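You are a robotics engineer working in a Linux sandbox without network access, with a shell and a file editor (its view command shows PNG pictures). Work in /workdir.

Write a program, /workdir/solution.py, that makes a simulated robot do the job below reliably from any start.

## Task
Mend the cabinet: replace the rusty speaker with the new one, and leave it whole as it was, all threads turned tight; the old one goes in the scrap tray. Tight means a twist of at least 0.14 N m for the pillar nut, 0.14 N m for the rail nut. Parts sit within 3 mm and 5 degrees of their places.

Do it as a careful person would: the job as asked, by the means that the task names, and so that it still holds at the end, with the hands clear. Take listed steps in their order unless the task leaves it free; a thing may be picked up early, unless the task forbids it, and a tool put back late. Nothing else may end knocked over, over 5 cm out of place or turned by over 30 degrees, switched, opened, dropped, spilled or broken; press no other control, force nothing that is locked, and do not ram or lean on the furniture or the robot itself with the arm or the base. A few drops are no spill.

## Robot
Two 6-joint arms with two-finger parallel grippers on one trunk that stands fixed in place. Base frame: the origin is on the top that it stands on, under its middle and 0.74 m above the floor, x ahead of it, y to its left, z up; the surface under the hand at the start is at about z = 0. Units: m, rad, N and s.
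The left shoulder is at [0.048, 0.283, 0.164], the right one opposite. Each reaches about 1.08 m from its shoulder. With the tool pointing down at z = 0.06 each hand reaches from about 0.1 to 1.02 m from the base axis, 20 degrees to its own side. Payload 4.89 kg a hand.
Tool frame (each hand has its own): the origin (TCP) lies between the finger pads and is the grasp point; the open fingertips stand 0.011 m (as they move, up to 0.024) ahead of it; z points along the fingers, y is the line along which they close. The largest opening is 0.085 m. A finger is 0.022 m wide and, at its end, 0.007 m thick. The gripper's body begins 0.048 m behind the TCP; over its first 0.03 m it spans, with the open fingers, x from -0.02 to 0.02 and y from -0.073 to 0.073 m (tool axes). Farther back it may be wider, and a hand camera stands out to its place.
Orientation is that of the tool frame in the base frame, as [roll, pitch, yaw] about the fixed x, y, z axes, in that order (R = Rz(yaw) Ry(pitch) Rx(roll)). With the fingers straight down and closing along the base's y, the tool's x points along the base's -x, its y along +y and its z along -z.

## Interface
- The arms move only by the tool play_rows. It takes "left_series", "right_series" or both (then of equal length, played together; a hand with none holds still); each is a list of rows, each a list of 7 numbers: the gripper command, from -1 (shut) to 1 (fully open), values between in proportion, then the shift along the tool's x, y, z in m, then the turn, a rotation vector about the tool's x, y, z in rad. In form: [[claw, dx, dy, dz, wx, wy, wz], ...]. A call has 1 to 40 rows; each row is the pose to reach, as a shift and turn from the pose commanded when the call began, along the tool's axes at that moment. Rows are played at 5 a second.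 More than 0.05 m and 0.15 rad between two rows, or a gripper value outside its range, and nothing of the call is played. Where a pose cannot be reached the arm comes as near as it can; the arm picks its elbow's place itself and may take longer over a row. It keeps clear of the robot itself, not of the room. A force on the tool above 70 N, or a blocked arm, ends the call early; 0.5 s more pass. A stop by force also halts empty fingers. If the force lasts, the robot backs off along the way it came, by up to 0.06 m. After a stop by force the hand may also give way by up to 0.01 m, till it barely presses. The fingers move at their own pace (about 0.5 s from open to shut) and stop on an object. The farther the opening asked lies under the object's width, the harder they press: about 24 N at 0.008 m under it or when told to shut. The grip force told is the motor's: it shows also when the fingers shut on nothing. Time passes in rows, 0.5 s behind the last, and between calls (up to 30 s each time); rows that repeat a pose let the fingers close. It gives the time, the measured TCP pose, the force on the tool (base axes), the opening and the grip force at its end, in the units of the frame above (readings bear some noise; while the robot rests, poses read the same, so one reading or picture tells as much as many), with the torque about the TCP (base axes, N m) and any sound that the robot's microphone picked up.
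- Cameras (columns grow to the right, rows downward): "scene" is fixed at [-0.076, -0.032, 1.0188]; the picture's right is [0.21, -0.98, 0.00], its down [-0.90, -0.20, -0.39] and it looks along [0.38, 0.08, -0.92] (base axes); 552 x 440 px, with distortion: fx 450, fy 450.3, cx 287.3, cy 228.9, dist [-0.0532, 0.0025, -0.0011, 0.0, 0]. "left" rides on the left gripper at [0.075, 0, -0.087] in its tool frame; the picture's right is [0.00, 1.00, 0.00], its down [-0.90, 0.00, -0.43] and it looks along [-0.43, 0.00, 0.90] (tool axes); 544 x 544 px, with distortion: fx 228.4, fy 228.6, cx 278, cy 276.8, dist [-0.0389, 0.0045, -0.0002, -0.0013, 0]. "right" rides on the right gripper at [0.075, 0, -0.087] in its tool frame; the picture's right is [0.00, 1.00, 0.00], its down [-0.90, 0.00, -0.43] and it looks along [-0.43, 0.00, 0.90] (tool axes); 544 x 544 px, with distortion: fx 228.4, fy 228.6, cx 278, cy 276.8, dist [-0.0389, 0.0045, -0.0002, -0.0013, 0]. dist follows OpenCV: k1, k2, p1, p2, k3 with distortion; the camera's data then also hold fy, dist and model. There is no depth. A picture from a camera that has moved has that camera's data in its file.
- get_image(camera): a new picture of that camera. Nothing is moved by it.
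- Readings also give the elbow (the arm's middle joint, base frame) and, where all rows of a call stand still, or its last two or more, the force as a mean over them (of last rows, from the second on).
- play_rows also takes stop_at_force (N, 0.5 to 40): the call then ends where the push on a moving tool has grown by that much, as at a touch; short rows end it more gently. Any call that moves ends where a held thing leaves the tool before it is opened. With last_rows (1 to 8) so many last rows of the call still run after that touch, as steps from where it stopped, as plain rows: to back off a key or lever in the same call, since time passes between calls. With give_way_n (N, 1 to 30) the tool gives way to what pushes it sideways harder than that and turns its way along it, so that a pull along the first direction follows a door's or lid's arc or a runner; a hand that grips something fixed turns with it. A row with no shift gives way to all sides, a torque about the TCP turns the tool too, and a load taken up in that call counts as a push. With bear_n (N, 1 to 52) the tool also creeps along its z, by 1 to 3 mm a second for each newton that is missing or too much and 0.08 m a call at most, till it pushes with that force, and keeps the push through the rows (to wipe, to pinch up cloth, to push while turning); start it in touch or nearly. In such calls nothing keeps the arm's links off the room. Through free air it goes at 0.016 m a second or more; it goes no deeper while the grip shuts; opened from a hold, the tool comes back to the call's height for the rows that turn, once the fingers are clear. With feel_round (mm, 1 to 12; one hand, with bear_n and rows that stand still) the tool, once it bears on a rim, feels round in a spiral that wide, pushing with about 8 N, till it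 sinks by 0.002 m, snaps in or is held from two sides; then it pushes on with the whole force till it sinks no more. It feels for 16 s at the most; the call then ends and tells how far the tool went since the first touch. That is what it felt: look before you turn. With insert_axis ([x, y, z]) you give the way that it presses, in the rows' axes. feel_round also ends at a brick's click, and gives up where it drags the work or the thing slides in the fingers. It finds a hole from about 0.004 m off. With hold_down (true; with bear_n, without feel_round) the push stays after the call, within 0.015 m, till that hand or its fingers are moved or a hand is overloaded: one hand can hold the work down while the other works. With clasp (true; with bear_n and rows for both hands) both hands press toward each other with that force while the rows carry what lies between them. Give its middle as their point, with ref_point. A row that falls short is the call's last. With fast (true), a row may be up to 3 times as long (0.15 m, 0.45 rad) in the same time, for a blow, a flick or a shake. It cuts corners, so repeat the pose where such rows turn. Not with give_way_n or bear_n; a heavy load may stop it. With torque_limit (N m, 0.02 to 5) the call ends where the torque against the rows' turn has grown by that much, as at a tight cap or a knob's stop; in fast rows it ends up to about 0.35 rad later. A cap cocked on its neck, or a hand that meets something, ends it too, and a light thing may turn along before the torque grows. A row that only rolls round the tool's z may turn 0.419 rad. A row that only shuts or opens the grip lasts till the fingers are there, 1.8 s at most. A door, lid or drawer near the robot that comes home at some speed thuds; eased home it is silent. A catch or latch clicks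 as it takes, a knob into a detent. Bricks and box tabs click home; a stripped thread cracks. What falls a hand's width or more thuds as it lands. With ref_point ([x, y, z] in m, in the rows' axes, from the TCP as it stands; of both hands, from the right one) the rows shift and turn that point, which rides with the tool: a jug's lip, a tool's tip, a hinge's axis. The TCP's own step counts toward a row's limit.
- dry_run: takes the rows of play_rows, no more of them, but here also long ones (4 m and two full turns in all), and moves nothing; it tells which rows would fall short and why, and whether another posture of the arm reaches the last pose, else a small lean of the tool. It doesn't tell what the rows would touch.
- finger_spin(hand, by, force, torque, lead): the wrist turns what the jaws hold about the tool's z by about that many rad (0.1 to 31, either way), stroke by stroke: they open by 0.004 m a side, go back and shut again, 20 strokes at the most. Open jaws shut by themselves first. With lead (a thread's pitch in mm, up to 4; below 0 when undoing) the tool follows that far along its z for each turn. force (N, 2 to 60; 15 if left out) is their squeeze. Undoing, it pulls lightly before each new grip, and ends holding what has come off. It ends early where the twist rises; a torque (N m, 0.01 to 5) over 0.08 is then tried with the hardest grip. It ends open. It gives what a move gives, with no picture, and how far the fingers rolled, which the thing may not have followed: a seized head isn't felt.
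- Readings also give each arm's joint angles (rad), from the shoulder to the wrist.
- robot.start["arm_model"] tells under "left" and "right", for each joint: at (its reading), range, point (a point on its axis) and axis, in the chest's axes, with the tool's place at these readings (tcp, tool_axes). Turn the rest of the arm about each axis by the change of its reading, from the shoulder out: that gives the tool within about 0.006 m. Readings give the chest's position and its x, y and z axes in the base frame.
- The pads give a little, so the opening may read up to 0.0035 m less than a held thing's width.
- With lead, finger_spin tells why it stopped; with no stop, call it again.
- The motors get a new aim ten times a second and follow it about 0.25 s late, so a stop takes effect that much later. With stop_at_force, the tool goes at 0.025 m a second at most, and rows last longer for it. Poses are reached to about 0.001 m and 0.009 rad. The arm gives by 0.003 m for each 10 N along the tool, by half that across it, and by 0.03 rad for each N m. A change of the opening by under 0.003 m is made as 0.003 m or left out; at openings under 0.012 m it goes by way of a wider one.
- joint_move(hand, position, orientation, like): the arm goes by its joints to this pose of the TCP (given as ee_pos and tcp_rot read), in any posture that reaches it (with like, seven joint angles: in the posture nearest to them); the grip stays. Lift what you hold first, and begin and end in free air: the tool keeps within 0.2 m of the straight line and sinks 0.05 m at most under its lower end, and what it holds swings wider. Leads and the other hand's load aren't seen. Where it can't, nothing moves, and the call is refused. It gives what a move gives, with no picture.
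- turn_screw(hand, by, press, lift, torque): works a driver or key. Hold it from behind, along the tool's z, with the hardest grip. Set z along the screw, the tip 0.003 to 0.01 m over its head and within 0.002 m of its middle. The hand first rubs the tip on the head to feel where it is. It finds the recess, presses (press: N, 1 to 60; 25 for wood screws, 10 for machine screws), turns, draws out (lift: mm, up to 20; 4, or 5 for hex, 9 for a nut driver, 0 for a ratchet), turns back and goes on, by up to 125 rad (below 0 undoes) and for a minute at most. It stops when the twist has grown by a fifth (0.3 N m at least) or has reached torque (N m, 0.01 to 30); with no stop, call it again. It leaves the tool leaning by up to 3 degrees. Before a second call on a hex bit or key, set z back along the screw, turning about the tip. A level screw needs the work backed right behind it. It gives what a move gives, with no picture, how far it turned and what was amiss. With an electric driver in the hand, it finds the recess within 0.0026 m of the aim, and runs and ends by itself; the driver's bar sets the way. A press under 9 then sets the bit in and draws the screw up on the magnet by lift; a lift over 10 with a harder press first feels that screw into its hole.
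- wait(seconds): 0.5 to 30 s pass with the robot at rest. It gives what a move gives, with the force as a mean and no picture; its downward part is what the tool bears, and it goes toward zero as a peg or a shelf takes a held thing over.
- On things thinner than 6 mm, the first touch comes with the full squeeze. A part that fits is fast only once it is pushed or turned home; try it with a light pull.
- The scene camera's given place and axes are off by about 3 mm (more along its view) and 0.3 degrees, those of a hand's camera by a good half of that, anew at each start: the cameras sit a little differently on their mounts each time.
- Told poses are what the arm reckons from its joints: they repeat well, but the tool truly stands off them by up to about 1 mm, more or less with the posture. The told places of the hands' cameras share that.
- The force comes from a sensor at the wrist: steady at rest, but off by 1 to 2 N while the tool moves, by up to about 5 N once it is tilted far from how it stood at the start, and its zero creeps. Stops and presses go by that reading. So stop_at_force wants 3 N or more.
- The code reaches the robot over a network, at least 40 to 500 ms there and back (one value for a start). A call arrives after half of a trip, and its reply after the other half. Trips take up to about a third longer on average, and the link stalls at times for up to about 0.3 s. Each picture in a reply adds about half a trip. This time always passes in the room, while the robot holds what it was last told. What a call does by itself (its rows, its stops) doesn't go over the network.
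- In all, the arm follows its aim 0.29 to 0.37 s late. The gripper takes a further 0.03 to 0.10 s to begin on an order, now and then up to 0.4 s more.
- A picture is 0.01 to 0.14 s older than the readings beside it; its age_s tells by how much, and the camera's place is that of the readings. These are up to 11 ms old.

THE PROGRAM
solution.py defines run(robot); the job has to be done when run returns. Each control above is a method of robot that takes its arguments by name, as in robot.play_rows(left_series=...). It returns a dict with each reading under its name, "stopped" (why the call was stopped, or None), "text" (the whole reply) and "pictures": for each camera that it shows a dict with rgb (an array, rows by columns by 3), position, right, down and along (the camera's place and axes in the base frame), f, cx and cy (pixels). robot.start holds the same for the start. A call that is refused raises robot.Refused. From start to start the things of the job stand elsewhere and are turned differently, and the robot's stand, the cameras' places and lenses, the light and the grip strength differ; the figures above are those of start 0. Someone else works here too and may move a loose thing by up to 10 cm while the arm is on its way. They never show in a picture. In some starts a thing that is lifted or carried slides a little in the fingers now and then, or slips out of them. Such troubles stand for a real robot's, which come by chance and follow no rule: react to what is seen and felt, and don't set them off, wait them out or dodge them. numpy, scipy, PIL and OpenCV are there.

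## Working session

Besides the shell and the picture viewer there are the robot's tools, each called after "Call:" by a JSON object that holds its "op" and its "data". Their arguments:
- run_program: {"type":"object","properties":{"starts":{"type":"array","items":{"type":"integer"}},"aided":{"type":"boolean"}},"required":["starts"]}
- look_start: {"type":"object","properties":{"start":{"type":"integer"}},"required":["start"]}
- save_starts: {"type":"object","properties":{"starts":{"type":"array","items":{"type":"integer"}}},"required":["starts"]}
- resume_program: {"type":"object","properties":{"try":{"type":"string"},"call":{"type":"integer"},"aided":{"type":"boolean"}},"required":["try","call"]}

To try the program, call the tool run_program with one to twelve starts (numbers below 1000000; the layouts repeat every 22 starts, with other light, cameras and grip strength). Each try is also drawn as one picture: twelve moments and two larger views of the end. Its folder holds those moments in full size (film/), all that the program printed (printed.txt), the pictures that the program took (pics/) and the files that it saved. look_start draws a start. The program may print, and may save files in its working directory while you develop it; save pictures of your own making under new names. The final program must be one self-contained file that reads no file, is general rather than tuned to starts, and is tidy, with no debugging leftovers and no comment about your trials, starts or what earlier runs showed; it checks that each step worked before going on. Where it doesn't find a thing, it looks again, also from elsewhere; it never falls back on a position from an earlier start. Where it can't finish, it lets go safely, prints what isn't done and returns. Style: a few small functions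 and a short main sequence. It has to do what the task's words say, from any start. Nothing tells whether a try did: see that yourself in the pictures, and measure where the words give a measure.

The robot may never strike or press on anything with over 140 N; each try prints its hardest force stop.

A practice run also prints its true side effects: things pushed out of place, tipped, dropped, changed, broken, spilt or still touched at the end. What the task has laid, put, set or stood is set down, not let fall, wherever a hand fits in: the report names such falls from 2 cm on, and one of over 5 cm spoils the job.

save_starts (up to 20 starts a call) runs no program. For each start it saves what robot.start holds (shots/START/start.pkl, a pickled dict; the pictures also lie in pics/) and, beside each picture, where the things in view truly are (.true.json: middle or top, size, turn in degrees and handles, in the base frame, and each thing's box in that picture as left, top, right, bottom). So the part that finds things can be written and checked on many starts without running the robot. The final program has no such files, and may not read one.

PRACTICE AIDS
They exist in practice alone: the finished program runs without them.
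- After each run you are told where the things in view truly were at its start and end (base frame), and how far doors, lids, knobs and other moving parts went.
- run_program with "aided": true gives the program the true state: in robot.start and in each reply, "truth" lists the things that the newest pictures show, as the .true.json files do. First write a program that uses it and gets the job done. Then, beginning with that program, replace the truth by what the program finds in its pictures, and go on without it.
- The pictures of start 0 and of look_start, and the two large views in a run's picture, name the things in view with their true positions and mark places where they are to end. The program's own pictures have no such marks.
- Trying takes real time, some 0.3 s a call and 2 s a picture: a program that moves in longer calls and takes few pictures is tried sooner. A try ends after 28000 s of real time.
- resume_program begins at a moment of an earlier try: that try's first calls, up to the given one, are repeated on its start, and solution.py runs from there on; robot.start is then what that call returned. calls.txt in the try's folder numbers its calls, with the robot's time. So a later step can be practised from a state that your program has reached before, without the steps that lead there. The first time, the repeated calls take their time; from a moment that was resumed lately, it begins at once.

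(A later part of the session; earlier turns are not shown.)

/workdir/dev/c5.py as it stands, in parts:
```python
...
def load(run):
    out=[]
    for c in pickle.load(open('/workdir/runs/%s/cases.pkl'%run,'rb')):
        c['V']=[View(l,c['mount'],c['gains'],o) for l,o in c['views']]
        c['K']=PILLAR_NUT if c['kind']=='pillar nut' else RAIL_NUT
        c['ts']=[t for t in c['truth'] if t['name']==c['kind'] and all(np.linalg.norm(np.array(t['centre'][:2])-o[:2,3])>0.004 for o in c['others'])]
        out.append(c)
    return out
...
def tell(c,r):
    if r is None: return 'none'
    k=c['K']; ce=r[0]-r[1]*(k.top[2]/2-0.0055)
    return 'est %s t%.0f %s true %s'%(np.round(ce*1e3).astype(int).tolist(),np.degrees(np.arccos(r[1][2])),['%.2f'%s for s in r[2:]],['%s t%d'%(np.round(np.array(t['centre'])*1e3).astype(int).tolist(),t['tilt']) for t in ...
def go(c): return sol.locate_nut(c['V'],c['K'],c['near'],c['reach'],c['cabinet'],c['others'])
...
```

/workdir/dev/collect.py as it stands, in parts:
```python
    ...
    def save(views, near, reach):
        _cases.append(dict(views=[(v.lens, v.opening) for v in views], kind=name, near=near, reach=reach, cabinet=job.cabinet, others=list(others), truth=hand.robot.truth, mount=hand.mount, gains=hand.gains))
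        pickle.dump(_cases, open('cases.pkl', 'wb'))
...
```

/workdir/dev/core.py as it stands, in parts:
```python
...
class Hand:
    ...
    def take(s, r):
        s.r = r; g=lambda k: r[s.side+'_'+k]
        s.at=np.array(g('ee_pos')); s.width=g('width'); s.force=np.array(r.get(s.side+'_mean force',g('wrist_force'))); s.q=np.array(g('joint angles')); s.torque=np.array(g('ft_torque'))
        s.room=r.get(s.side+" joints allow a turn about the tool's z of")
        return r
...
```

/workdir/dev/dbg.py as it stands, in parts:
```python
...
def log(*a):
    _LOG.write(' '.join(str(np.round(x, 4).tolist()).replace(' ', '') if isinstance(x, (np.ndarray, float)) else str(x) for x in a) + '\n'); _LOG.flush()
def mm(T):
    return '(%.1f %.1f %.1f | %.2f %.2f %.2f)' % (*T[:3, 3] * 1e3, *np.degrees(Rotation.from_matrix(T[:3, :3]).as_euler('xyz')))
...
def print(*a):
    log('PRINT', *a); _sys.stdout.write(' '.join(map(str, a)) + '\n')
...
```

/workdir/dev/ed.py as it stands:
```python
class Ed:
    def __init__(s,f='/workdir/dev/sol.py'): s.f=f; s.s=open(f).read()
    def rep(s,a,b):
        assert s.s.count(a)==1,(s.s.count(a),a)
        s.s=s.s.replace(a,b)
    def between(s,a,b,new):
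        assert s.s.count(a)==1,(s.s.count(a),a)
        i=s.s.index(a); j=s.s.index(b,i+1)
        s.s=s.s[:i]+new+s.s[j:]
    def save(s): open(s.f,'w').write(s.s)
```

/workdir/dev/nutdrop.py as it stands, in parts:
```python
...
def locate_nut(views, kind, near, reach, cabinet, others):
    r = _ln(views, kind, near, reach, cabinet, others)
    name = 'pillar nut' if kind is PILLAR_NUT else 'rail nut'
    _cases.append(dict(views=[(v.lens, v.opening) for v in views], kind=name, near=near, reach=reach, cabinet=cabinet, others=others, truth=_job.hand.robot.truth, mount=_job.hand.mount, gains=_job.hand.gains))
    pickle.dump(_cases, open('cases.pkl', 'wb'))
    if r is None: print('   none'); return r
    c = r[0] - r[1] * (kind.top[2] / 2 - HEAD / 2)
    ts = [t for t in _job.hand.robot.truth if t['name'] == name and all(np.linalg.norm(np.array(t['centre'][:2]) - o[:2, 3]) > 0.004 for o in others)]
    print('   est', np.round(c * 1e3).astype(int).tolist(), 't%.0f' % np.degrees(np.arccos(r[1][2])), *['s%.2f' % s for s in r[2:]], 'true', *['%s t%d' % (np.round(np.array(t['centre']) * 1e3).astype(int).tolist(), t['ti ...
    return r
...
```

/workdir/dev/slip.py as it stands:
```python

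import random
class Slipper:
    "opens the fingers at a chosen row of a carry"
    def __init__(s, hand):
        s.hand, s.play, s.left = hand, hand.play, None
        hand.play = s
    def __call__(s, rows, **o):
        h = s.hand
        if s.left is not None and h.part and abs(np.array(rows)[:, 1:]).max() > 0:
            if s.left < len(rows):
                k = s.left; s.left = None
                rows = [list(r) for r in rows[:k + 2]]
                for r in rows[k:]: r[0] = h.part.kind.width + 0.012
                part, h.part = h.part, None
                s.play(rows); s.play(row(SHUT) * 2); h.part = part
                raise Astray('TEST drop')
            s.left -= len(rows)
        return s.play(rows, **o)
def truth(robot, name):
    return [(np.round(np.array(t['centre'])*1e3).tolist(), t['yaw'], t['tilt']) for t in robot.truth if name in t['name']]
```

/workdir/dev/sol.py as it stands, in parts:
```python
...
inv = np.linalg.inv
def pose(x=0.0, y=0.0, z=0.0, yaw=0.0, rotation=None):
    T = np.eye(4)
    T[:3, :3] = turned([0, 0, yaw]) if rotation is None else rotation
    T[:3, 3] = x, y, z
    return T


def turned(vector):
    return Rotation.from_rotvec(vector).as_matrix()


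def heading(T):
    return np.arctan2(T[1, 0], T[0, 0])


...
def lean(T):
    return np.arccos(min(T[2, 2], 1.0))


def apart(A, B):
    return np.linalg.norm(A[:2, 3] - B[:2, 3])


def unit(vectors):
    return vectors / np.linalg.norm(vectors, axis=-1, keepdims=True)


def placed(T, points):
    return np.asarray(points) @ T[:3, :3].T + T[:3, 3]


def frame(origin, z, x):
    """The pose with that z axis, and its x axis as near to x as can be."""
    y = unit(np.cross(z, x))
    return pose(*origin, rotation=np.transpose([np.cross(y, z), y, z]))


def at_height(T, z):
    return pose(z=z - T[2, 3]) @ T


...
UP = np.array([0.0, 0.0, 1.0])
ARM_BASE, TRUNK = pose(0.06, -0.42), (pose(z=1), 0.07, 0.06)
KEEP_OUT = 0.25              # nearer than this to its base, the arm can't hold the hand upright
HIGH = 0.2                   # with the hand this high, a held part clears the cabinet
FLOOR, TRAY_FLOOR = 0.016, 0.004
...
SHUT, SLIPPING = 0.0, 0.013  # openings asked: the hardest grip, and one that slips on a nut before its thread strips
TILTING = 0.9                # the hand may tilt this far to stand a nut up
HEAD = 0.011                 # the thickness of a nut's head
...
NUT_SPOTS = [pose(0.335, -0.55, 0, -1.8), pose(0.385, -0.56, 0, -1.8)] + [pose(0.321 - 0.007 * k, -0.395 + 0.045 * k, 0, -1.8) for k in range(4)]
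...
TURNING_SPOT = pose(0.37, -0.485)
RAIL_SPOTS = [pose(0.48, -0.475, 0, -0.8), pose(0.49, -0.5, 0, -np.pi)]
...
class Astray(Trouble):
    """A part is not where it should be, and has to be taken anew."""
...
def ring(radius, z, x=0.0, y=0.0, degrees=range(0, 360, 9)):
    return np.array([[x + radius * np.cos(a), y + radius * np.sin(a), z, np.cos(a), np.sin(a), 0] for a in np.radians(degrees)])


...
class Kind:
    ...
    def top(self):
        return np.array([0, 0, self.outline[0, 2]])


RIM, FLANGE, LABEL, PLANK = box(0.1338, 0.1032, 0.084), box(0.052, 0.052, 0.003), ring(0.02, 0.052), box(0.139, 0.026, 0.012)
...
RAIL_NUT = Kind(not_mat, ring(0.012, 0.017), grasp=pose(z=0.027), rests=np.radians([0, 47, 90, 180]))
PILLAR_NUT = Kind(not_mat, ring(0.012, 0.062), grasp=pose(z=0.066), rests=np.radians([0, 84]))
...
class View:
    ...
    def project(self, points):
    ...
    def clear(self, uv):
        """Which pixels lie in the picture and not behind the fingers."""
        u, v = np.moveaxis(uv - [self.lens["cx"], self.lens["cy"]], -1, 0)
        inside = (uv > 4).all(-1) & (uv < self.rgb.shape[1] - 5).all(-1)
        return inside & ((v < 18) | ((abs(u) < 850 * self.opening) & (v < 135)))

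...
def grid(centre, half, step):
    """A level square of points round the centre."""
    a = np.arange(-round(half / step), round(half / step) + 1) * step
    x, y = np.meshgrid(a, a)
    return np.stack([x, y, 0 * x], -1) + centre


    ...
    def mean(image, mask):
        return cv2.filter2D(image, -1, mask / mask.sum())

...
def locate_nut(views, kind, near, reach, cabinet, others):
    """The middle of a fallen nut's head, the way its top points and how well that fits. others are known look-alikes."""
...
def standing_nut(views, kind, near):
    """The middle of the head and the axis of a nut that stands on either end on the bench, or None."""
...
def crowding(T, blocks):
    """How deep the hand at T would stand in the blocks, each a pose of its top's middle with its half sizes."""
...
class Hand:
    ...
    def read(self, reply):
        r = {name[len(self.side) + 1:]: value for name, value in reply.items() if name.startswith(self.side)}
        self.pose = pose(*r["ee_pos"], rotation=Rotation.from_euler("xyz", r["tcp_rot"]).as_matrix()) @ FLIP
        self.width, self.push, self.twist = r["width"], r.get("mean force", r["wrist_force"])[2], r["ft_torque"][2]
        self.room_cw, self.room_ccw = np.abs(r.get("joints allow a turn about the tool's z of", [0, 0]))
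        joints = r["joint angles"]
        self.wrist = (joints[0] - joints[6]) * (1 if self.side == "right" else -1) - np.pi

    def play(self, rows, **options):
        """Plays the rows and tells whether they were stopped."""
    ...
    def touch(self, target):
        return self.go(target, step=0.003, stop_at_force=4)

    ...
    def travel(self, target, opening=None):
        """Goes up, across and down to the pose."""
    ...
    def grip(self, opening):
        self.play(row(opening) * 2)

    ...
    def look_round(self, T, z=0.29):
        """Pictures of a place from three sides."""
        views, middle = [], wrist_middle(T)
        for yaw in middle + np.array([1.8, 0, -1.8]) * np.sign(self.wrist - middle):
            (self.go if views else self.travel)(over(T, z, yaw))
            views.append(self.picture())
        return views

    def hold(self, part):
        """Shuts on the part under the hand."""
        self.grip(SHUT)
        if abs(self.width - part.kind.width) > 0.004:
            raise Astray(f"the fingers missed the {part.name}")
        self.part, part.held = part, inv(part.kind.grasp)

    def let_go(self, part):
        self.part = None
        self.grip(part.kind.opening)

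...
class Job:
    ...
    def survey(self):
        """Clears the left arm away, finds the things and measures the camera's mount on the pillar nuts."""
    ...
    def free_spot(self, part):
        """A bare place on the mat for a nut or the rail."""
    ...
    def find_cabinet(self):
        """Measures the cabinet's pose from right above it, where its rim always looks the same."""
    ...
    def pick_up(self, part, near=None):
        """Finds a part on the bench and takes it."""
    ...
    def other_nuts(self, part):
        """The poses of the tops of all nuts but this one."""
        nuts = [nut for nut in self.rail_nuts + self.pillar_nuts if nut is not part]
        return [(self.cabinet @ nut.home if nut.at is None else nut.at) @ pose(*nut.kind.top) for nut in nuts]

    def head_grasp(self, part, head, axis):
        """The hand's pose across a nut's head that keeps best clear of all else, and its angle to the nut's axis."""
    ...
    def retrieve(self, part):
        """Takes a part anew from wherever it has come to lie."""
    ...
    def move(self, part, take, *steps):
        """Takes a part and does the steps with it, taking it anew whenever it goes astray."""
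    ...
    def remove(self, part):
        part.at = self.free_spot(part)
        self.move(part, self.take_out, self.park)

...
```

```bash
cd /workdir; sed -n 50,63p runs/029_start89/log.txt | cut -c1-260; echo ...; sed -n 950,960p runs/029_start89/log.txt | cut -c1-260; echo ...; sed -n 376,387p runs/029_start89/log.txt | cut -c1-200; grep -n "locate_nut" runs/029_start89/log.txt | cut -c1-100 | sed -n 8,24p
```

```text
34 go.play t685 [261.7,-234.8,115.6] q-2.00 F [0.6,-0.7,0.6] T [0.12,0.11,0.0] w34.7 g0   
35 go.play t686 [265.7,-254.0,58.7] q-1.99 F [0.6,-0.2,-1.1] T [-0.03,0.08,-0.02] w34.7 g0   
36 go.play t688 [268.2,-264.2,29.1] q-1.99 F [1.2,0.4,1.5] T [0.05,0.11,-0.07] w34.7 g0 {'stop_at_force': 5} STOP9: the force on the tool changed by as much  
37 stand_up.play t689 [268.2,-263.3,31.1] q-1.99 F [0.5,-0.4,-0.5] T [0.02,0.06,-0.02] w34.7 g0   
38 grip.play t690 [268.2,-264.3,31.4] q-1.99 F [0.5,-0.2,-0.4] T [-0.03,0.04,-0.02] w22.4 g26   
39 go.play t693 [263.9,-244.1,87.2] q-1.99 F [0.9,-0.8,-1.0] T [0.07,0.11,-0.04] w22.4 g26 {'stop_at_force': 8}  
40 go.play t695 [263.9,-243.9,199.7] q-1.99 F [0.2,-0.8,-1.9] T [0.03,0.03,0.0] w22.4 g26   
41 go.play t699 [333.1,-399.1,199.8] q-4.75 F [-0.5,-0.1,-0.7] T [0.02,-0.03,0.0] w22.4 g26   
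42 go.play t702 [371.1,-485.1,200.1] q-6.28 F [-0.4,0.7,-1.5] T [-0.1,-0.04,0.0] w22.4 g26   
43 go.play t704 [365.2,-484.9,199.4] q-6.30 F [0.2,-0.6,-1.4] T [0.08,-0.01,0.01] w22.4 g26   
44 go.play t705 [364.8,-485.2,58.6] q-6.30 F [0.0,-0.6,-0.3] T [0.08,0.01,0.04] w22.4 g25   
45 go.play t706 [364.8,-485.2,58.6] q-6.30 F [-0.1,-0.6,-0.7] T [0.08,-0.03,0.04] w22.4 g26 {'stop_at_force': 4}  
PRINT FAILED the hand did not get where it was sent
46 grip.play t708 [364.8,-485.2,58.5] q-6.30 F [-0.2,-0.6,-0.4] T [0.08,-0.03,0.05] w32.5 g0   
...
    = locate_nut [321.47, -542.2, 11.51] [-923.7, -368.59, 104.53] 0.49
PRINT    est [345, -533, 9] t84 s0.49 true
694 go.play t1816 [321.1,-541.6,199.6] q-2.26 F [-0.7,-0.1,-0.8] T [-0.01,-0.06,-0.04] w31.9 g0   ['stops so far: 1, the hardest at 70 N']
695 go.play t1817 [313.8,-512.9,200.3] q-2.73 F [0.2,-0.6,-0.6] T [0.03,0.03,-0.02] w35.3 g0   ['stops so far: 1, the hardest at 70 N']
696 go.play t1818 [313.7,-512.6,117.4] q-2.73 F [0.5,-0.5,0.9] T [0.07,0.06,-0.02] w35.3 g0   ['stops so far: 1, the hardest at 70 N']
697 go.play t1820 [317.4,-528.3,61.3] q-2.73 F [1.1,0.7,-0.2] T [-0.12,0.17,-0.08] w35.3 g0   ['stops so far: 1, the hardest at 70 N']
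698 go.play t1821 [317.5,-528.4,60.8] q-2.73 F [0.5,0.1,0.3] T [-0.04,0.08,-0.05] w35.3 g0 {'stop_at_force': 5}  ['stops so far: 1, the hardest at 70 N']
PRINT FAILED the hand did not get where it was sent
699 grip.play t1822 [317.5,-528.4,60.8] q-2.73 F [0.5,-0.0,0.5] T [0.0,0.12,-0.05] w31.9 g0   ['stops so far: 1, the hardest at 70 N']
...
272 stand_up.play t1100 [218.7,-114.0,49.5] q-2.30 F [0.3,0.6,0.0] T [-0.05,0.11,-0.03] w34.7 g0   
273 grip.play t1101 [218.7,-114.0,49.5] q-2.30 F [0.4,0.4,0.1] T [-0.08,0.06,-0.02] w22.7 g25   
274 go.play t1104 [214.7,-102.1,108.1] q-2.30 F [0.6,0.4,-0.9] T [-0.09,0.07,-0.03] w22.7 g26 {'stop_at_force': 8}  
275 go.play t1105 [214.7,-101.8,200.7] q-2.30 F [1.4,0.5,-1.0] T [-0.13,0.19,-0.06] w22.7 g26   
276 go.play t1110 [322.4,-366.7,200.0] q-5.04 F [-0.7,0.5,-1.2] T [-0.07,-0.05,-0.03] w22.7 g26   
277 go.play t1113 [370.7,-485.0,200.5] q-6.28 F [-0.1,0.5,-1.6] T [-0.09,-0.01,-0.02] w22.7 g26   
278 go.play t1114 [369.5,-484.9,200.8] q-6.28 F [0.0,0.8,-1.4] T [-0.14,0.01,-0.03] w22.7 g26   
279 go.play t1115 [368.8,-485.0,49.3] q-6.28 F [0.2,0.3,1.1] T [-0.08,0.04,0.0] w22.7 g26   
280 go.play t1117 [369.1,-485.7,42.2] q-6.28 F [-0.3,0.3,-0.7] T [-0.06,-0.04,-0.01] w22.1 g26 {'stop_at_force': 4} STOP5: the force on the tool changed by as much  
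281 grip.play t1118 [369.3,-484.8,42.4] q-6.28 F [-0.4,0.0,-0.4] T [0.0,-0.02,0.01] w32.5 g0   
282 stand_up.play t1119 [363.7,-484.7,82.3] q-6.28 F [0.9,0.3,-1.6] T [-0.06,0.11,-0.04] w32.5 g0   
283 go.play t1120 [363.9,-485.0,200.3] q-6.29 F [0.2,0.3,-1.6] T [-0.07,0.01,-0.03] w32.5 g0   
266:    = locate_nut [253.49, -81.82, 27.5] [-465.35, 879.43, 100.24] 0.35
278:    = locate_nut [253.29, -82.74, 27.51] [-468.01, 877.68, 103.17] 0.32
297:    = locate_nut [254.51, -79.45, 29.72] [-242.18, 966.86, 80.88] 0.34
309:    = locate_nut [253.09, -79.85, 29.88] [-262.8, 958.96, 106.46] 0.33
327:    = locate_nut [253.86, -80.26, 28.28] [92.02, 989.38, 112.51] 0.36
339:    = locate_nut [253.47, -80.57, 29.37] [91.42, 989.68, 110.34] 0.34
357:    = locate_nut [220.0, -118.68, 29.39] [-636.43, -764.03, 105.9] 0.34
369:    = locate_nut [220.1, -117.95, 32.59] [-650.26, -752.89, 101.59] 0.27
395:    = locate_nut [360.84, -492.7, 11.51] [870.71, 480.57, 104.53] 0.6
407:    = locate_nut [360.72, -492.04, 11.51] [862.61, 494.95, 104.53] 0.6
432:    = locate_nut [370.68, -484.04, 56.5] [0.0, 0.0, 1000.0] 0.75
509:    = locate_nut [251.93, 34.82, 27.85] [-593.97, 796.93, 110.04] 0.3
521:    = locate_nut [252.35, 34.09, 28.11] [-603.41, 791.73, 95.21] 0.29
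540:    = locate_nut [277.38, -7.08, 27.98] [550.34, -828.3, 105.14] 0.43
552:    = locate_nut [276.2, -7.12, 32.66] [526.69, -841.08, 123.24] 0.37
571:    = locate_nut [451.22, -57.66, 56.5] [-0.0, 0.0, 1000.0] 0.33
583:    = locate_nut [451.31, -58.01, 56.5] [-0.0, 0.0, 1000.0] 0.27
```

```bash
cd /workdir/dev; cat > c14.py <<'E'
from c5 import *
cs=load('029_start89'); out=[]
for i in (3,6,8,14,19,21):
    c=cs[i]; r=go(c); print(i,tell(c,r))
    row=[]
    for v in c['V'][-3:]:
        p=v.project(r[0]-r[1]*0.02*(c['K'] is PILLAR_NUT)).round().astype(int); h=70
        im=v.rgb.clip(0,255).astype(np.uint8).copy()
        q=v.project(np.array([r[0]+r[1]*0.0055,r[0]-r[1]*(c['K'].top[2]-0.0055)])).round().astype(int)
        cv2.circle(im,tuple(q[0]),1,(255,0,0),-1); cv2.circle(im,tuple(q[1]),1,(0,0,255),-1)
        im=np.pad(im,((h,h),(h,h),(0,0)))[p[1]:p[1]+2*h,p[0]:p[0]+2*h]
        row.append(cv2.resize(im,(260,260),interpolation=cv2.INTER_CUBIC))
    out.append(np.hstack(row))
Image.fromarray(np.hstack([np.vstack(out[:3]),np.vstack(out[3:])])).save('/tmp/m.png')
E
python3 c14.py
```

```text
3 est [263, -268, 9] t180 ['0.71'] true ['[262, -266, 10] t47']
6 est [371, -485, 8] t0 ['0.80'] true ['[371, -485, 9] t0']
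8 est [265, -105, 25] t84 ['0.32'] true ['[268, -101, 25] t84', '[310, -479, 9] t84']
14 est [237, -99, 30] t84 ['0.27'] true ['[239, -101, 26] t87', '[310, -479, 9] t84']
19 est [268, 14, 26] t85 ['0.29'] true ['[308, -479, 9] t84', '[267, 16, 25] t85']
21 est [263, 14, 30] t83 ['0.37'] true ['[308, -479, 9] t84', '[266, 16, 25] t85']
```

View /tmp/m.png

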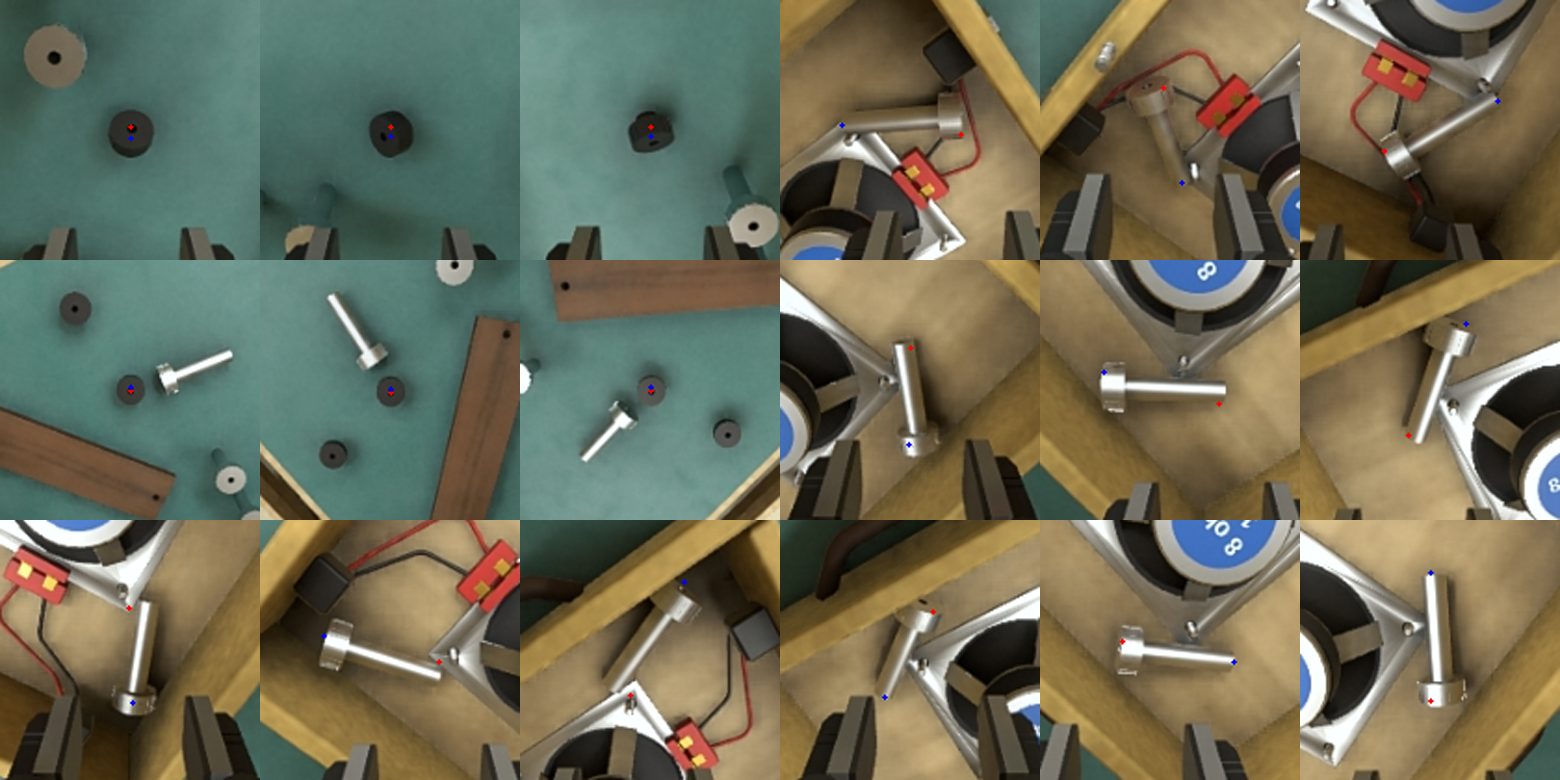

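```bash
cd /workdir/dev; cat > e42.py <<'E'
from ed import Ed
e=Ed()
e.rep('''def locate_nut(views, kind, near, reach, cabinet, others):''','''def locate_nut(views, kind, near, reach, cabinet, others, toppled=False):''')
e.between('''    def lying(x):''','''        tilt = np.where''','''    def within(x):
        return (abs(placed(inv(cabinet), x[:, :3])[:, :2]) < RIM[:, :2].max(0) + 0.005).all(1)

    def lying(x):
        inside = within(x)
''')
e.rep('''        propped = 3 *''','''        taken += toppled & (abs(axis[:, 2]) > 0.999) & (head[:, 2] < FLOOR)
        propped = 3 *''')
e.rep("steps.std(1) - taken - propped","steps.std(1) - taken - propped - 0.2 * ~within(x)    # it shows better on the mat")
e.between('''    fingers = [np.c_''','''    for top, half_x''','''    fingers = [np.c_[x + 0 * z, side * y, z] for x in (-0.012, 0.012) for side in (1, -1)]
    tips = [[x, y, -0.02] for x in (-0.012, 0, 0.012) for y in np.linspace(-0.024, 0.024, 5)]
    points, depth = placed(T, np.vstack([*fingers, tips, ring(0.02, 0.07, 0.075)[:, :3], ring(0.045, 0.2)[:, :3]])), 0.0
''')
e.rep("return depth + 10 * max(KEEP_OUT + 0.005 - apart(T @ pose(z=0.2), ARM_BASE), 0)","return depth + 30 * max(KEEP_OUT + 0.008 - apart(T @ pose(z=0.25), ARM_BASE), 0)")
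e.rep("self.mount, self.asked, self.part = np.zeros(6), 0.085, None","self.mount, self.asked, self.part, self.gripped = np.zeros(6), 0.085, None, 0.0")
e.rep("if self.part and self.width < self.part.kind.width - 0.005:","if self.part and self.width < self.gripped - 0.005:")
e.between('''    def hold(self, part):''','''    def let_go''','''    def hold(self, part, slack=0.004):
        """Shuts on the part under the hand."""
        self.grip(SHUT)
        if abs(self.width - part.kind.width) > slack:
            raise Astray(f"the fingers missed the {part.name}")
        self.part, self.gripped, part.held = part, min(self.width, part.kind.width), inv(part.kind.grasp)

''')
e.rep('''        self.rim = self.cabinet = self.rim_to_cabinet = None
''','''        self.rim = self.cabinet = self.rim_to_cabinet = None
        self.misses = []
''')
e.between('''    def head_grasp(''','''    def retrieve(''','''    def obstacles(self, part):
        """Blocks that stand for what the hand could meet while it reaches for a fallen nut."""
        blocks = [(pose(y=y, z=0.084), 0.134, 0.005) for y in (0.098, -0.098)] + [(pose(x, z=0.084), 0.005, 0.103) for x in (0.128, -0.128)]
        blocks += [(at_height(nut.home, nut.stud_top), 0.003, 0.003) for nut in self.pillar_nuts]
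        blocks += [(pose(z=0.068), 0.026, 0.026), (self.new.home @ pose(0.05, 0, 0.012), 0.007, 0.013)]
        blocks += [(pose(z=0.096), 0.139, 0.026)] * (self.rail.at is None)
        return [(self.cabinet @ T, x, y) for T, x, y in blocks] + [(T, 0.012, 0.012) for T in self.other_nuts(part)] + [TRUNK]

    def seize(self, part, points, axis, widest_angle=np.pi):
        """Takes a fallen nut at that one of the points on its axis where there is most room. Tells the point's pose in the hand."""
        hand, blocks = self.hand, self.obstacles(part)

        def cost(T):
            return (crowding(T @ pose(z=0.012), blocks) + 0.03 * lean(T) ** 2 + 0.05 * np.linalg.norm(T[:3, 3] - np.mean(points, 0))
                    + 0.1 * max(np.arccos(0.9999 * axis @ T[:3, 2]) - widest_angle, 0) + 0.01 * sum(apart(T, miss) < 0.01 for miss in self.misses))
        grasp = min((frame(point, unit(z), axis - [0.02, 0, 0]) for point in points for z in grid(UP, 0.7, 0.1).reshape(-1, 3)), key=cost)
        hand.travel(grasp @ pose(z=0.12), part.kind.opening + 0.002)
        if hand.go(grasp @ pose(z=0.003), step=0.005, stop_at_force=5):
            hand.play(row(hand.asked, 0.002))
        self.misses.append(grasp)
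        hand.hold(part, 0.014)
        held = inv(hand.aim) @ frame(grasp[:3, 3], axis, np.cross(grasp[:3, 1], axis))
        if hand.go(hand.aim @ pose(z=0.08), step=0.01, stop_at_force=8):
            raise Astray(f"the {part.name} doesn't come free")
        self.misses.clear()
        return held

    def release(self, part, T, above):
        """Lowers the hand toward T until it or the nut touches the bench, lets go and draws back."""
        hand, upright = self.hand, pose(*T[:2, 3], HIGH, heading(T))
        hand.travel(upright)
        hand.travel(pose(z=above) @ T)
        hand.touch(pose(z=-0.008) @ T)
        hand.let_go(part)
        hand.play(row(hand.asked, 0.04))
        hand.travel(upright)

    def turn_up(self, part, head, axis):
        """Turns a fallen nut as far toward upright as the hand can. A lying pillar is first laid where there is room for that."""
        length = part.kind.top[2] - HEAD
        room = apart(pose(*head), TURNING_SPOT) < 0.04 and (axis[0] > 0.8 or part.kind is RAIL_NUT)
        if part.kind is PILLAR_NUT and axis[2] < 0.6 and not room:
            self.seize(part, head - np.outer(np.linspace(0, length, 7), axis), axis)
            return self.release(part, TURNING_SPOT @ pose(-length / 2, 0, 0.02), 0.04)
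        held = self.seize(part, [head], axis, TILTING - 0.1 if room else np.pi)
        tilt = pose(rotation=turned([0, max(lean(held) - TILTING, 0), 0]))
        self.release(part, TURNING_SPOT @ pose(z=length + HEAD / 2, yaw=np.pi) @ tilt @ inv(held), 0.02)

    def right_nut(self, part, near):
        """Finds a fallen nut and sees to it that it stands upright on the bench, within reach. Tells where."""
        others = self.other_nuts(part)
        for _ in range(6):
            views = self.hand.look_round(near)
            head, axis, score = locate_nut(views, part.kind, near, 0.15, self.cabinet, others)
            if score < 0.2:
                break
            near = pose(*head[:2], 0, -1.8)
            close = self.hand.look_round(near, max(head[2] + 0.12, 0.15))
            standing = standing_nut(close, part.kind, near)
            head, axis = standing or locate_nut(views + close, part.kind, near, 0.02, self.cabinet, others, toppled=True)[:2]
            if standing and axis[2] > 0 and apart(near, ARM_BASE) > KEEP_OUT + 0.005:
                break
            self.turn_up(part, head, axis)
            near = pose(*TURNING_SPOT[:2, 3], 0, -1.8)
        return near

''')
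e.save()
E
python3 e42.py; cat > c15.py <<'E'
from c5 import *
import time
for run in ('029_start89','024_start40','025_start79','026_start79'):
    cs=load(run)
    for i,c in enumerate(cs[:34] if run[:3]=='029' else cs[:14]):
        if run[:3]!='029' and c['reach']<0.05: continue
        r=sol.locate_nut(c['V'],c['K'],c['near'],c['reach'],c['cabinet'],c['others'],c['reach']<0.05)
        print(run[:3],i,c['kind'][:4],c['reach'],tell(c,r)[:150],np.round(r[1],2))
E
time python3 c15.py
```

```text
029 0 pill 0.15 est [278, -247, 9] t84 ['0.47'] true ['[277, -249, 9] t84'] [-0.35 -0.93  0.1 ]
029 1 pill 0.02 est [278, -247, 9] t84 ['0.35'] true ['[277, -249, 9] t84'] [-0.36 -0.93  0.1 ]
029 2 rail 0.15 est [264, -268, 8] t0 ['0.46'] true ['[262, -266, 10] t47'] [-0.  0.  1.]
029 3 rail 0.02 est [262, -270, 10] t47 ['0.45'] true ['[262, -266, 10] t47'] [0.52 0.52 0.68]
029 4 rail 0.15 est [379, -489, 8] t0 ['0.51'] true ['[378, -491, 10] t47'] [-0.  0.  1.]
029 5 rail 0.02 est [379, -491, 10] t47 ['0.50'] true ['[378, -491, 10] t47'] [0.43 0.59 0.68]
029 6 rail 0.15 est [371, -485, 8] t0 ['0.60'] true ['[371, -485, 9] t0'] [-0.  0.  1.]
029 7 pill 0.15 est [265, -100, 25] t84 ['0.40'] true ['[268, -101, 25] t84', '[310, -479, 9] t84'] [ 0.22 -0.97  0.1 ]
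029 8 pill 0.02 est [265, -105, 25] t84 ['0.32'] true ['[268, -101, 25] t84', '[310, -479, 9] t84'] [-0.47  0.88  0.1 ]
029 9 pill 0.15 est [260, -104, 31] t84 ['0.35'] true ['[265, -103, 25] t84', '[310, -479, 9] t84'] [-0.25  0.96  0.1 ]
029 10 pill 0.02 est [260, -104, 27] t84 ['0.33'] true ['[265, -103, 25] t84', '[310, -479, 9] t84'] [-0.26  0.96  0.11]
029 11 pill 0.15 est [251, -103, 30] t84 ['0.34'] true ['[255, -105, 25] t84', '[310, -479, 9] t84'] [-0.31 -0.94  0.1 ]
029 12 pill 0.02 est [251, -106, 27] t84 ['0.34'] true ['[255, -105, 25] t84', '[310, -479, 9] t84'] [0.09 0.99 0.11]
029 13 pill 0.15 est [237, -99, 29] t85 ['0.33'] true ['[239, -101, 26] t87', '[310, -479, 9] t84'] [-0.63 -0.77  0.09]
029 14 pill 0.02 est [237, -99, 30] t84 ['0.27'] true ['[239, -101, 26] t87', '[310, -479, 9] t84'] [-0.65 -0.75  0.1 ]
029 15 pill 0.15 est [339, -505, 9] t84 ['0.40'] true ['[338, -504, 9] t84', '[309, -479, 9] t84'] [0.87 0.48 0.1 ]
029 16 pill 0.02 est [339, -505, 9] t84 ['0.40'] true ['[338, -504, 9] t84', '[309, -479, 9] t84'] [0.86 0.49 0.1 ]
029 17 pill 0.15 est [371, -484, 31] t0 ['0.55'] true ['[371, -484, 31] t0', '[308, -479, 9] t84'] [0. 0. 1.]
029 18 pill 0.15 est [264, 14, 28] t84 ['0.42'] true ['[308, -479, 9] t84', '[267, 16, 25] t85'] [ 0.65 -0.75  0.1 ]
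029 19 pill 0.02 est [268, 14, 26] t85 ['0.29'] true ['[308, -479, 9] t84', '[267, 16, 25] t85'] [-0.6   0.79  0.1 ]
029 20 pill 0.15 est [263, 14, 26] t84 ['0.43'] true ['[308, -479, 9] t84', '[266, 16, 25] t85'] [ 0.56 -0.82  0.1 ]
029 21 pill 0.02 est [263, 14, 30] t83 ['0.37'] true ['[308, -479, 9] t84', '[266, 16, 25] t85'] [ 0.53 -0.84  0.12]
029 22 pill 0.15 est [262, 16, 26] t86 ['0.33'] true ['[308, -479, 9] t84', '[265, 16, 25] t85'] [ 0.55 -0.83  0.07]
029 23 pill 0.02 est [451, -58, 31] t0 ['0.07'] true ['[308, -479, 9] t84', '[265, 16, 25] t85'] [-0.  0.  1.]
029 24 pill 0.15 est [308, -36, 127] t0 ['0.16'] true ['[308, -479, 9] t84', '[265, 16, 25] t85'] [ 0. -0.  1.]
029 25 pill 0.02 est [455, -59, 31] t0 ['0.03'] true ['[308, -479, 9] t84', '[265, 16, 25] t85'] [0. 0. 1.]
029 26 pill 0.15 est [309, -33, 127] t0 ['0.16'] true ['[308, -479, 9] t84', '[265, 16, 25] t85'] [-0.  0.  1.]
029 27 pill 0.02 est [448, 58, 31] t0 ['-0.00'] true ['[308, -479, 9] t84', '[265, 16, 25] t85'] [-0. -0.  1.]
029 28 pill 0.15 est [306, 0, 119] t0 ['0.26'] true ['[308, -479, 9] t84', '[265, 16, 25] t85'] [0. 0. 1.]
029 29 pill 0.02 est [457, -59, 31] t0 ['0.08'] true ['[308, -479, 9] t84', '[265, 16, 25] t85'] [0. 0. 1.]
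029 30 rail 0.15 est [199, -116, 24] t0 ['0.64'] true ['[198, -116, 25] t0'] [0. 0. 1.]
029 31 rail 0.02 est [199, -116, 24] t0 ['0.71'] true ['[198, -116, 25] t0'] [0. 0. 1.]
029 32 rail 0.15 est [371, -486, 8] t0 ['0.64'] true ['[370, -485, 9] t0'] [0. 0. 1.]
029 33 pill 0.15 est [298, -405, 9] t84 ['0.47'] true ['[308, -479, 9] t84', '[265, 16, 25] t85', '[297, -404, 9] t84'] [-0.6  -0.79  0.1 ]
024 0 pill 0.15 est [307, -304, 31] t0 ['0.59'] true ['[308, -305, 31] t0'] [-0.  0.  1.]
024 2 pill 0.15 est [231, -56, 52] t0 ['0.40'] true ['[231, -56, 55] t0'] [ 0. -0.  1.]
024 4 pill 0.15 est [229, -96, 47] t0 ['0.36'] true ['[231, -92, 47] t0'] [-0. -0.  1.]
024 6 rail 0.15 est [230, -493, 11] t90 ['0.40'] true ['[229, -493, 11] t90'] [-1.   -0.07  0.  ]
024 8 rail 0.15 est [161, -113, 29] t46 ['0.41'] true ['[165, -108, 26] t47'] [-0.51 -0.52  0.69]
024 10 pill 0.15 est [353, -427, 9] t84 ['0.50'] true ['[354, -427, 9] t84'] [ 0.99 -0.06  0.1 ]
025 0 pill 0.15 est [252, -72, 27] t86 ['0.40'] true ['[255, -72, 25] t84'] [ 0.26 -0.96  0.08]
025 2 pill 0.15 est [128, 33, 47] t0 ['0.26'] true ['[113, 39, 25] t84'] [0. 0. 1.]
025 4 pill 0.15 est [225, 29, 29] t78 ['0.35'] true ['[229, 30, 25] t85'] [ 0.51 -0.83  0.21]
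025 6 rail 0.15 est [354, -233, 11] t90 ['0.39'] true ['[350, -234, 11] t90'] [-0.99  0.14  0.  ]
026 0 pill 0.15 est [266, -266, 9] t84 ['0.50'] true ['[265, -268, 9] t84'] [-0.42 -0.9   0.1 ]
026 2 pill 0.15 est [324, -484, 9] t84 ['0.50'] true ['[322, -485, 9] t84'] [-0.99  0.01  0.1 ]
026 4 pill 0.15 est [326, -478, 9] t84 ['0.46'] true ['[323, -479, 9] t84'] [-0.99  0.08  0.1 ]
026 6 pill 0.15 est [322, -452, 9] t84 ['0.48'] true ['[321, -452, 9] t84', '[400, -492, 9] t84'] [-0.5   0.86  0.1 ]
026 8 pill 0.15 est [338, -485, 31] t0 ['0.51'] true ['[339, -485, 31] t0', '[400, -492, 9] t84'] [-0. -0.  1.]
026 10 pill 0.15 est [246, -75, 30] t84 ['0.38'] true ['[250, -76, 25] t84', '[400, -492, 9] t84'] [-0.03 -0.99  0.11]
026 12 pill 0.15 est [257, -75, 29] t84 ['0.41'] true ['[258, -76, 25] t84', '[400, -492, 9] t84'] [ 0.39 -0.92  0.1 ]
real	3m16.088s
user	3m10.656s
sys	0m5.719s
```

```bash
cd /workdir; grep -B1 -h "PRINT.*slipped" runs/01[4-9]_*/log.txt runs/02[0278]_*/log.txt | grep -v "^--" | cut -c1-95 | paste - - | awk '{print $2,$3,$4,$(NF-8),$(NF-7),$(NF-6),$(NF-5)}' | head -40
```

```text
lift.go.play t570 [178.4,-65.0,97.8] PRINT the rusty speaker
rise.go.play t614 [60.2,161.4,199.5] PRINT the new speaker
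rise.go.play t222 [190.0,-31.6,200.0] g4 PRINT the rail
lift.go.play t621 [184.2,-34.6,97.5] PRINT the rusty speaker
rise.go.play t638 [184.0,-34.7,200.2] PRINT the rusty speaker
travel.go.play t216 [491.5,-491.5,200.0] g13 PRINT the rail
rise.go.play t607 [214.0,-0.3,197.7] PRINT the rusty speaker
rise.go.play t595 [196.0,-34.0,200.1] PRINT the rusty speaker
rise.go.play t623 [195.2,-34.3,199.6] PRINT the rusty speaker
lift.go.play t650 [197.4,-33.3,98.0] PRINT the rusty speaker
lift.go.play t1115 [307.2,-304.1,90.5] PRINT the pillar nut
travel.go.play t213 [292.8,-209.8,200.0] g2 PRINT the rail
lift.go.play t591 [217.9,-28.1,96.9] PRINT the rusty speaker
rise.go.play t618 [213.9,-27.2,199.6] PRINT the rusty speaker
travel.go.play t406 [232.8,-175.1,200.2] PRINT the pillar nut
```

```bash
cd /workdir/dev; sed -i 's/def locate_nut(views, kind, near, reach, cabinet, others):/def locate_nut(views, kind, near, reach, cabinet, others, **o):/; s/r = _ln(views, kind, near, reach, cabinet, others)/r = _ln(views, kind, near, reach, cabinet, others, **o)/; s/    print(.   est./    log("   est"/' nutdrop.py
cat > tr2.py <<'E'
def _run(robot):
    global _job
    job = _job = Job(robot); job.slip = Slipper(job.hand); hand = job.hand
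    rnd = random.Random(int(hand.pose[0, 3] * 1e5) + int(hand.gains[0] * 1e4))
    job.survey()
    def dropping(part, take, k, *steps):
        def first(p):
            job.slip.left = k; take(p)
        log('TRIAL', part.name, k); n = robot.n
        job.move(part, first, *steps); job.slip.left = None
        print('ok', part.name, k, robot.n - n)
    def to_cabinet(p):
        job.pick_up(p); job.find_cabinet()
    r, p = rnd.choice(job.rail_nuts), rnd.choice(job.pillar_nuts)
    _unscrew = unscrew
    def quiet(h, kind):
        k, job.slip.left = job.slip.left, None
        _unscrew(h, kind); job.slip.left = k
    globals()['unscrew'] = quiet
    try:
        r.at = job.free_spot(r); dropping(r, job.take_out, rnd.randint(3, 20), job.park)
        job.remove([n for n in job.rail_nuts if n is not r][0]); job.remove(job.rail)
        p.at = job.free_spot(p); dropping(p, job.take_out, rnd.randint(3, 20), job.park)
        dropping(p, to_cabinet, rnd.randint(2, 17), job.park)
    except (Trouble, robot.Refused) as t:
        print('FAILED', t)
E
cat sol.py dbg.py slip.py nutdrop.py tr2.py > ../solution.py; cd ..; python3 -c "import ast;ast.parse(open('solution.py').read())"; cd dev; python3 - <<'E'
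from t3 import *
import sol,time
class H:
    def __init__(s): s.aim=np.eye(4); s.asked=0.03
    def travel(s,T,o=None): s.aim=T; print('  travel',mm(T))
    def go(s,T,**k): s.aim=T; print('  go',mm(T)); return False
    def touch(s,T): s.aim=T; print('  touch',mm(T))
    def hold(s,*a): pass
    def let_go(s,*a): pass
    def play(s,*a): pass
sol.Hand=lambda *a:H()
j=sol.Job(None); j.cabinet=pose(0.204,-0.029,0,np.radians(-92.5)); j.rail.at=RAIL_SPOTS[0]
for n,s in zip(j.rail_nuts+j.pillar_nuts,NUT_SPOTS): n.at=s
for part,h,a in [(j.pillar_nuts[0],[0.252,0.034,0.028],[-0.6,0.79,0.1]),(j.pillar_nuts[0],[0.36,-0.49,0.0115],[0.86,0.5,0.1]),(j.rail_nuts[0],[0.37,-0.485,0.0055],[0,0,-1.]),(j.rail_nuts[0],[0.25,-0.3,0.012],[0.52,0.52,0.68]),(j.pillar_nuts[0],[0.2,-0.11,0.0725],[0,0,1.])]:
    t=time.time(); print(part.name,h,a); j.turn_up(part,np.array(h),unit(np.array(a))); print('  %.1fs'%(time.time()-t))
E
```

```text
pillar nut [0.252, 0.034, 0.028] [-0.6, 0.79, 0.1]
  travel (240.1 45.9 146.8 | -0.99 7.99 127.89)
  go (251.7 34.3 31.0 | -0.99 7.99 127.89)
  go (243.8 42.2 110.2 | -0.99 7.99 127.89)
  travel (344.5 -485.0 200.0 | 0.00 0.00 0.00)
  travel (344.5 -485.0 60.0 | 0.00 0.00 0.00)
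  touch (344.5 -485.0 12.0 | 0.00 0.00 0.00)
  travel (344.5 -485.0 200.0 | 0.00 0.00 0.00)
  2.2s
pillar nut [0.36, -0.49, 0.0115] [0.86, 0.5, 0.1]
  travel (425.4 -452.6 104.9 | 1.15 38.86 31.57)
  go (361.6 -489.1 13.8 | 1.15 38.86 31.57)
  go (405.2 -464.2 76.1 | 1.15 38.86 31.57)
  travel (372.1 -485.0 200.0 | 0.00 0.00 -179.40)
  travel (372.1 -485.0 78.6 | -0.84 -45.38 -179.40)
  touch (372.1 -485.0 50.6 | -0.84 -45.38 -179.40)
  travel (372.1 -485.0 200.0 | 0.00 0.00 -179.40)
  0.3s
rail nut [0.37, -0.485, 0.0055] [0, 0, -1.0]
  travel (310.3 -544.7 90.8 | -1.12 44.70 -136.60)
  go (368.5 -486.5 7.6 | -1.12 44.70 -136.60)
  go (328.7 -526.3 64.5 | -1.12 44.70 -136.60)
  travel (372.3 -485.0 200.0 | 0.00 0.00 179.10)
  travel (372.3 -485.0 33.4 | 0.14 -51.57 179.10)
  touch (372.3 -485.0 5.4 | 0.14 -51.57 179.10)
  travel (372.3 -485.0 200.0 | 0.00 0.00 179.10)
  0.3s
rail nut [0.25, -0.3, 0.012] [0.52, 0.52, 0.68]
  travel (261.9 -288.1 130.8 | 0.19 8.05 46.32)
  go (250.3 -299.7 15.0 | 0.19 8.05 46.32)
  go (258.2 -291.8 94.2 | 0.19 8.05 46.32)
  travel (371.9 -485.0 200.0 | 0.00 0.00 -179.32)
  travel (371.9 -485.0 33.8 | -1.07 -39.18 -179.32)
  touch (371.9 -485.0 5.8 | -1.07 -39.18 -179.32)
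  travel (371.9 -485.0 200.0 | 0.00 0.00 -179.32)
  0.3s
pillar nut [0.2, -0.11, 0.0725] [0, 0, 1.0]
  travel (200.0 -110.0 192.5 | 0.00 0.00 180.00)
  go (200.0 -110.0 75.5 | 0.00 0.00 180.00)
  go (200.0 -110.0 155.5 | 0.00 0.00 180.00)
  travel (370.0 -485.0 200.0 | 0.00 0.00 180.00)
  travel (370.0 -485.0 79.5 | 0.00 0.00 180.00)
  touch (370.0 -485.0 51.5 | 0.00 0.00 180.00)
  travel (370.0 -485.0 200.0 | 0.00 0.00 180.00)
  0.3s
```

```bash
cd /workdir/dev; python3 - <<'E'
from ed import Ed
e=Ed()
e.rep('''        grasp = min((frame(point, unit(z), axis - [0.02, 0, 0]) for point in points for z in grid(UP, 0.7, 0.1).reshape(-1, 3)), key=cost)
''','''        ways = [z for z in unit(grid(UP, 0.7, 0.1).reshape(-1, 3)) if z[2] > 0.81]
        grasp = min((frame(point, z, axis - [0.02, 0, 0]) for point in points for z in ways), key=cost)
''')
e.save()
E
cp sol.py sol_v7.py; cat sol.py dbg.py slip.py nutdrop.py tr2.py > ../solution.py
```

```text
(no output)
```

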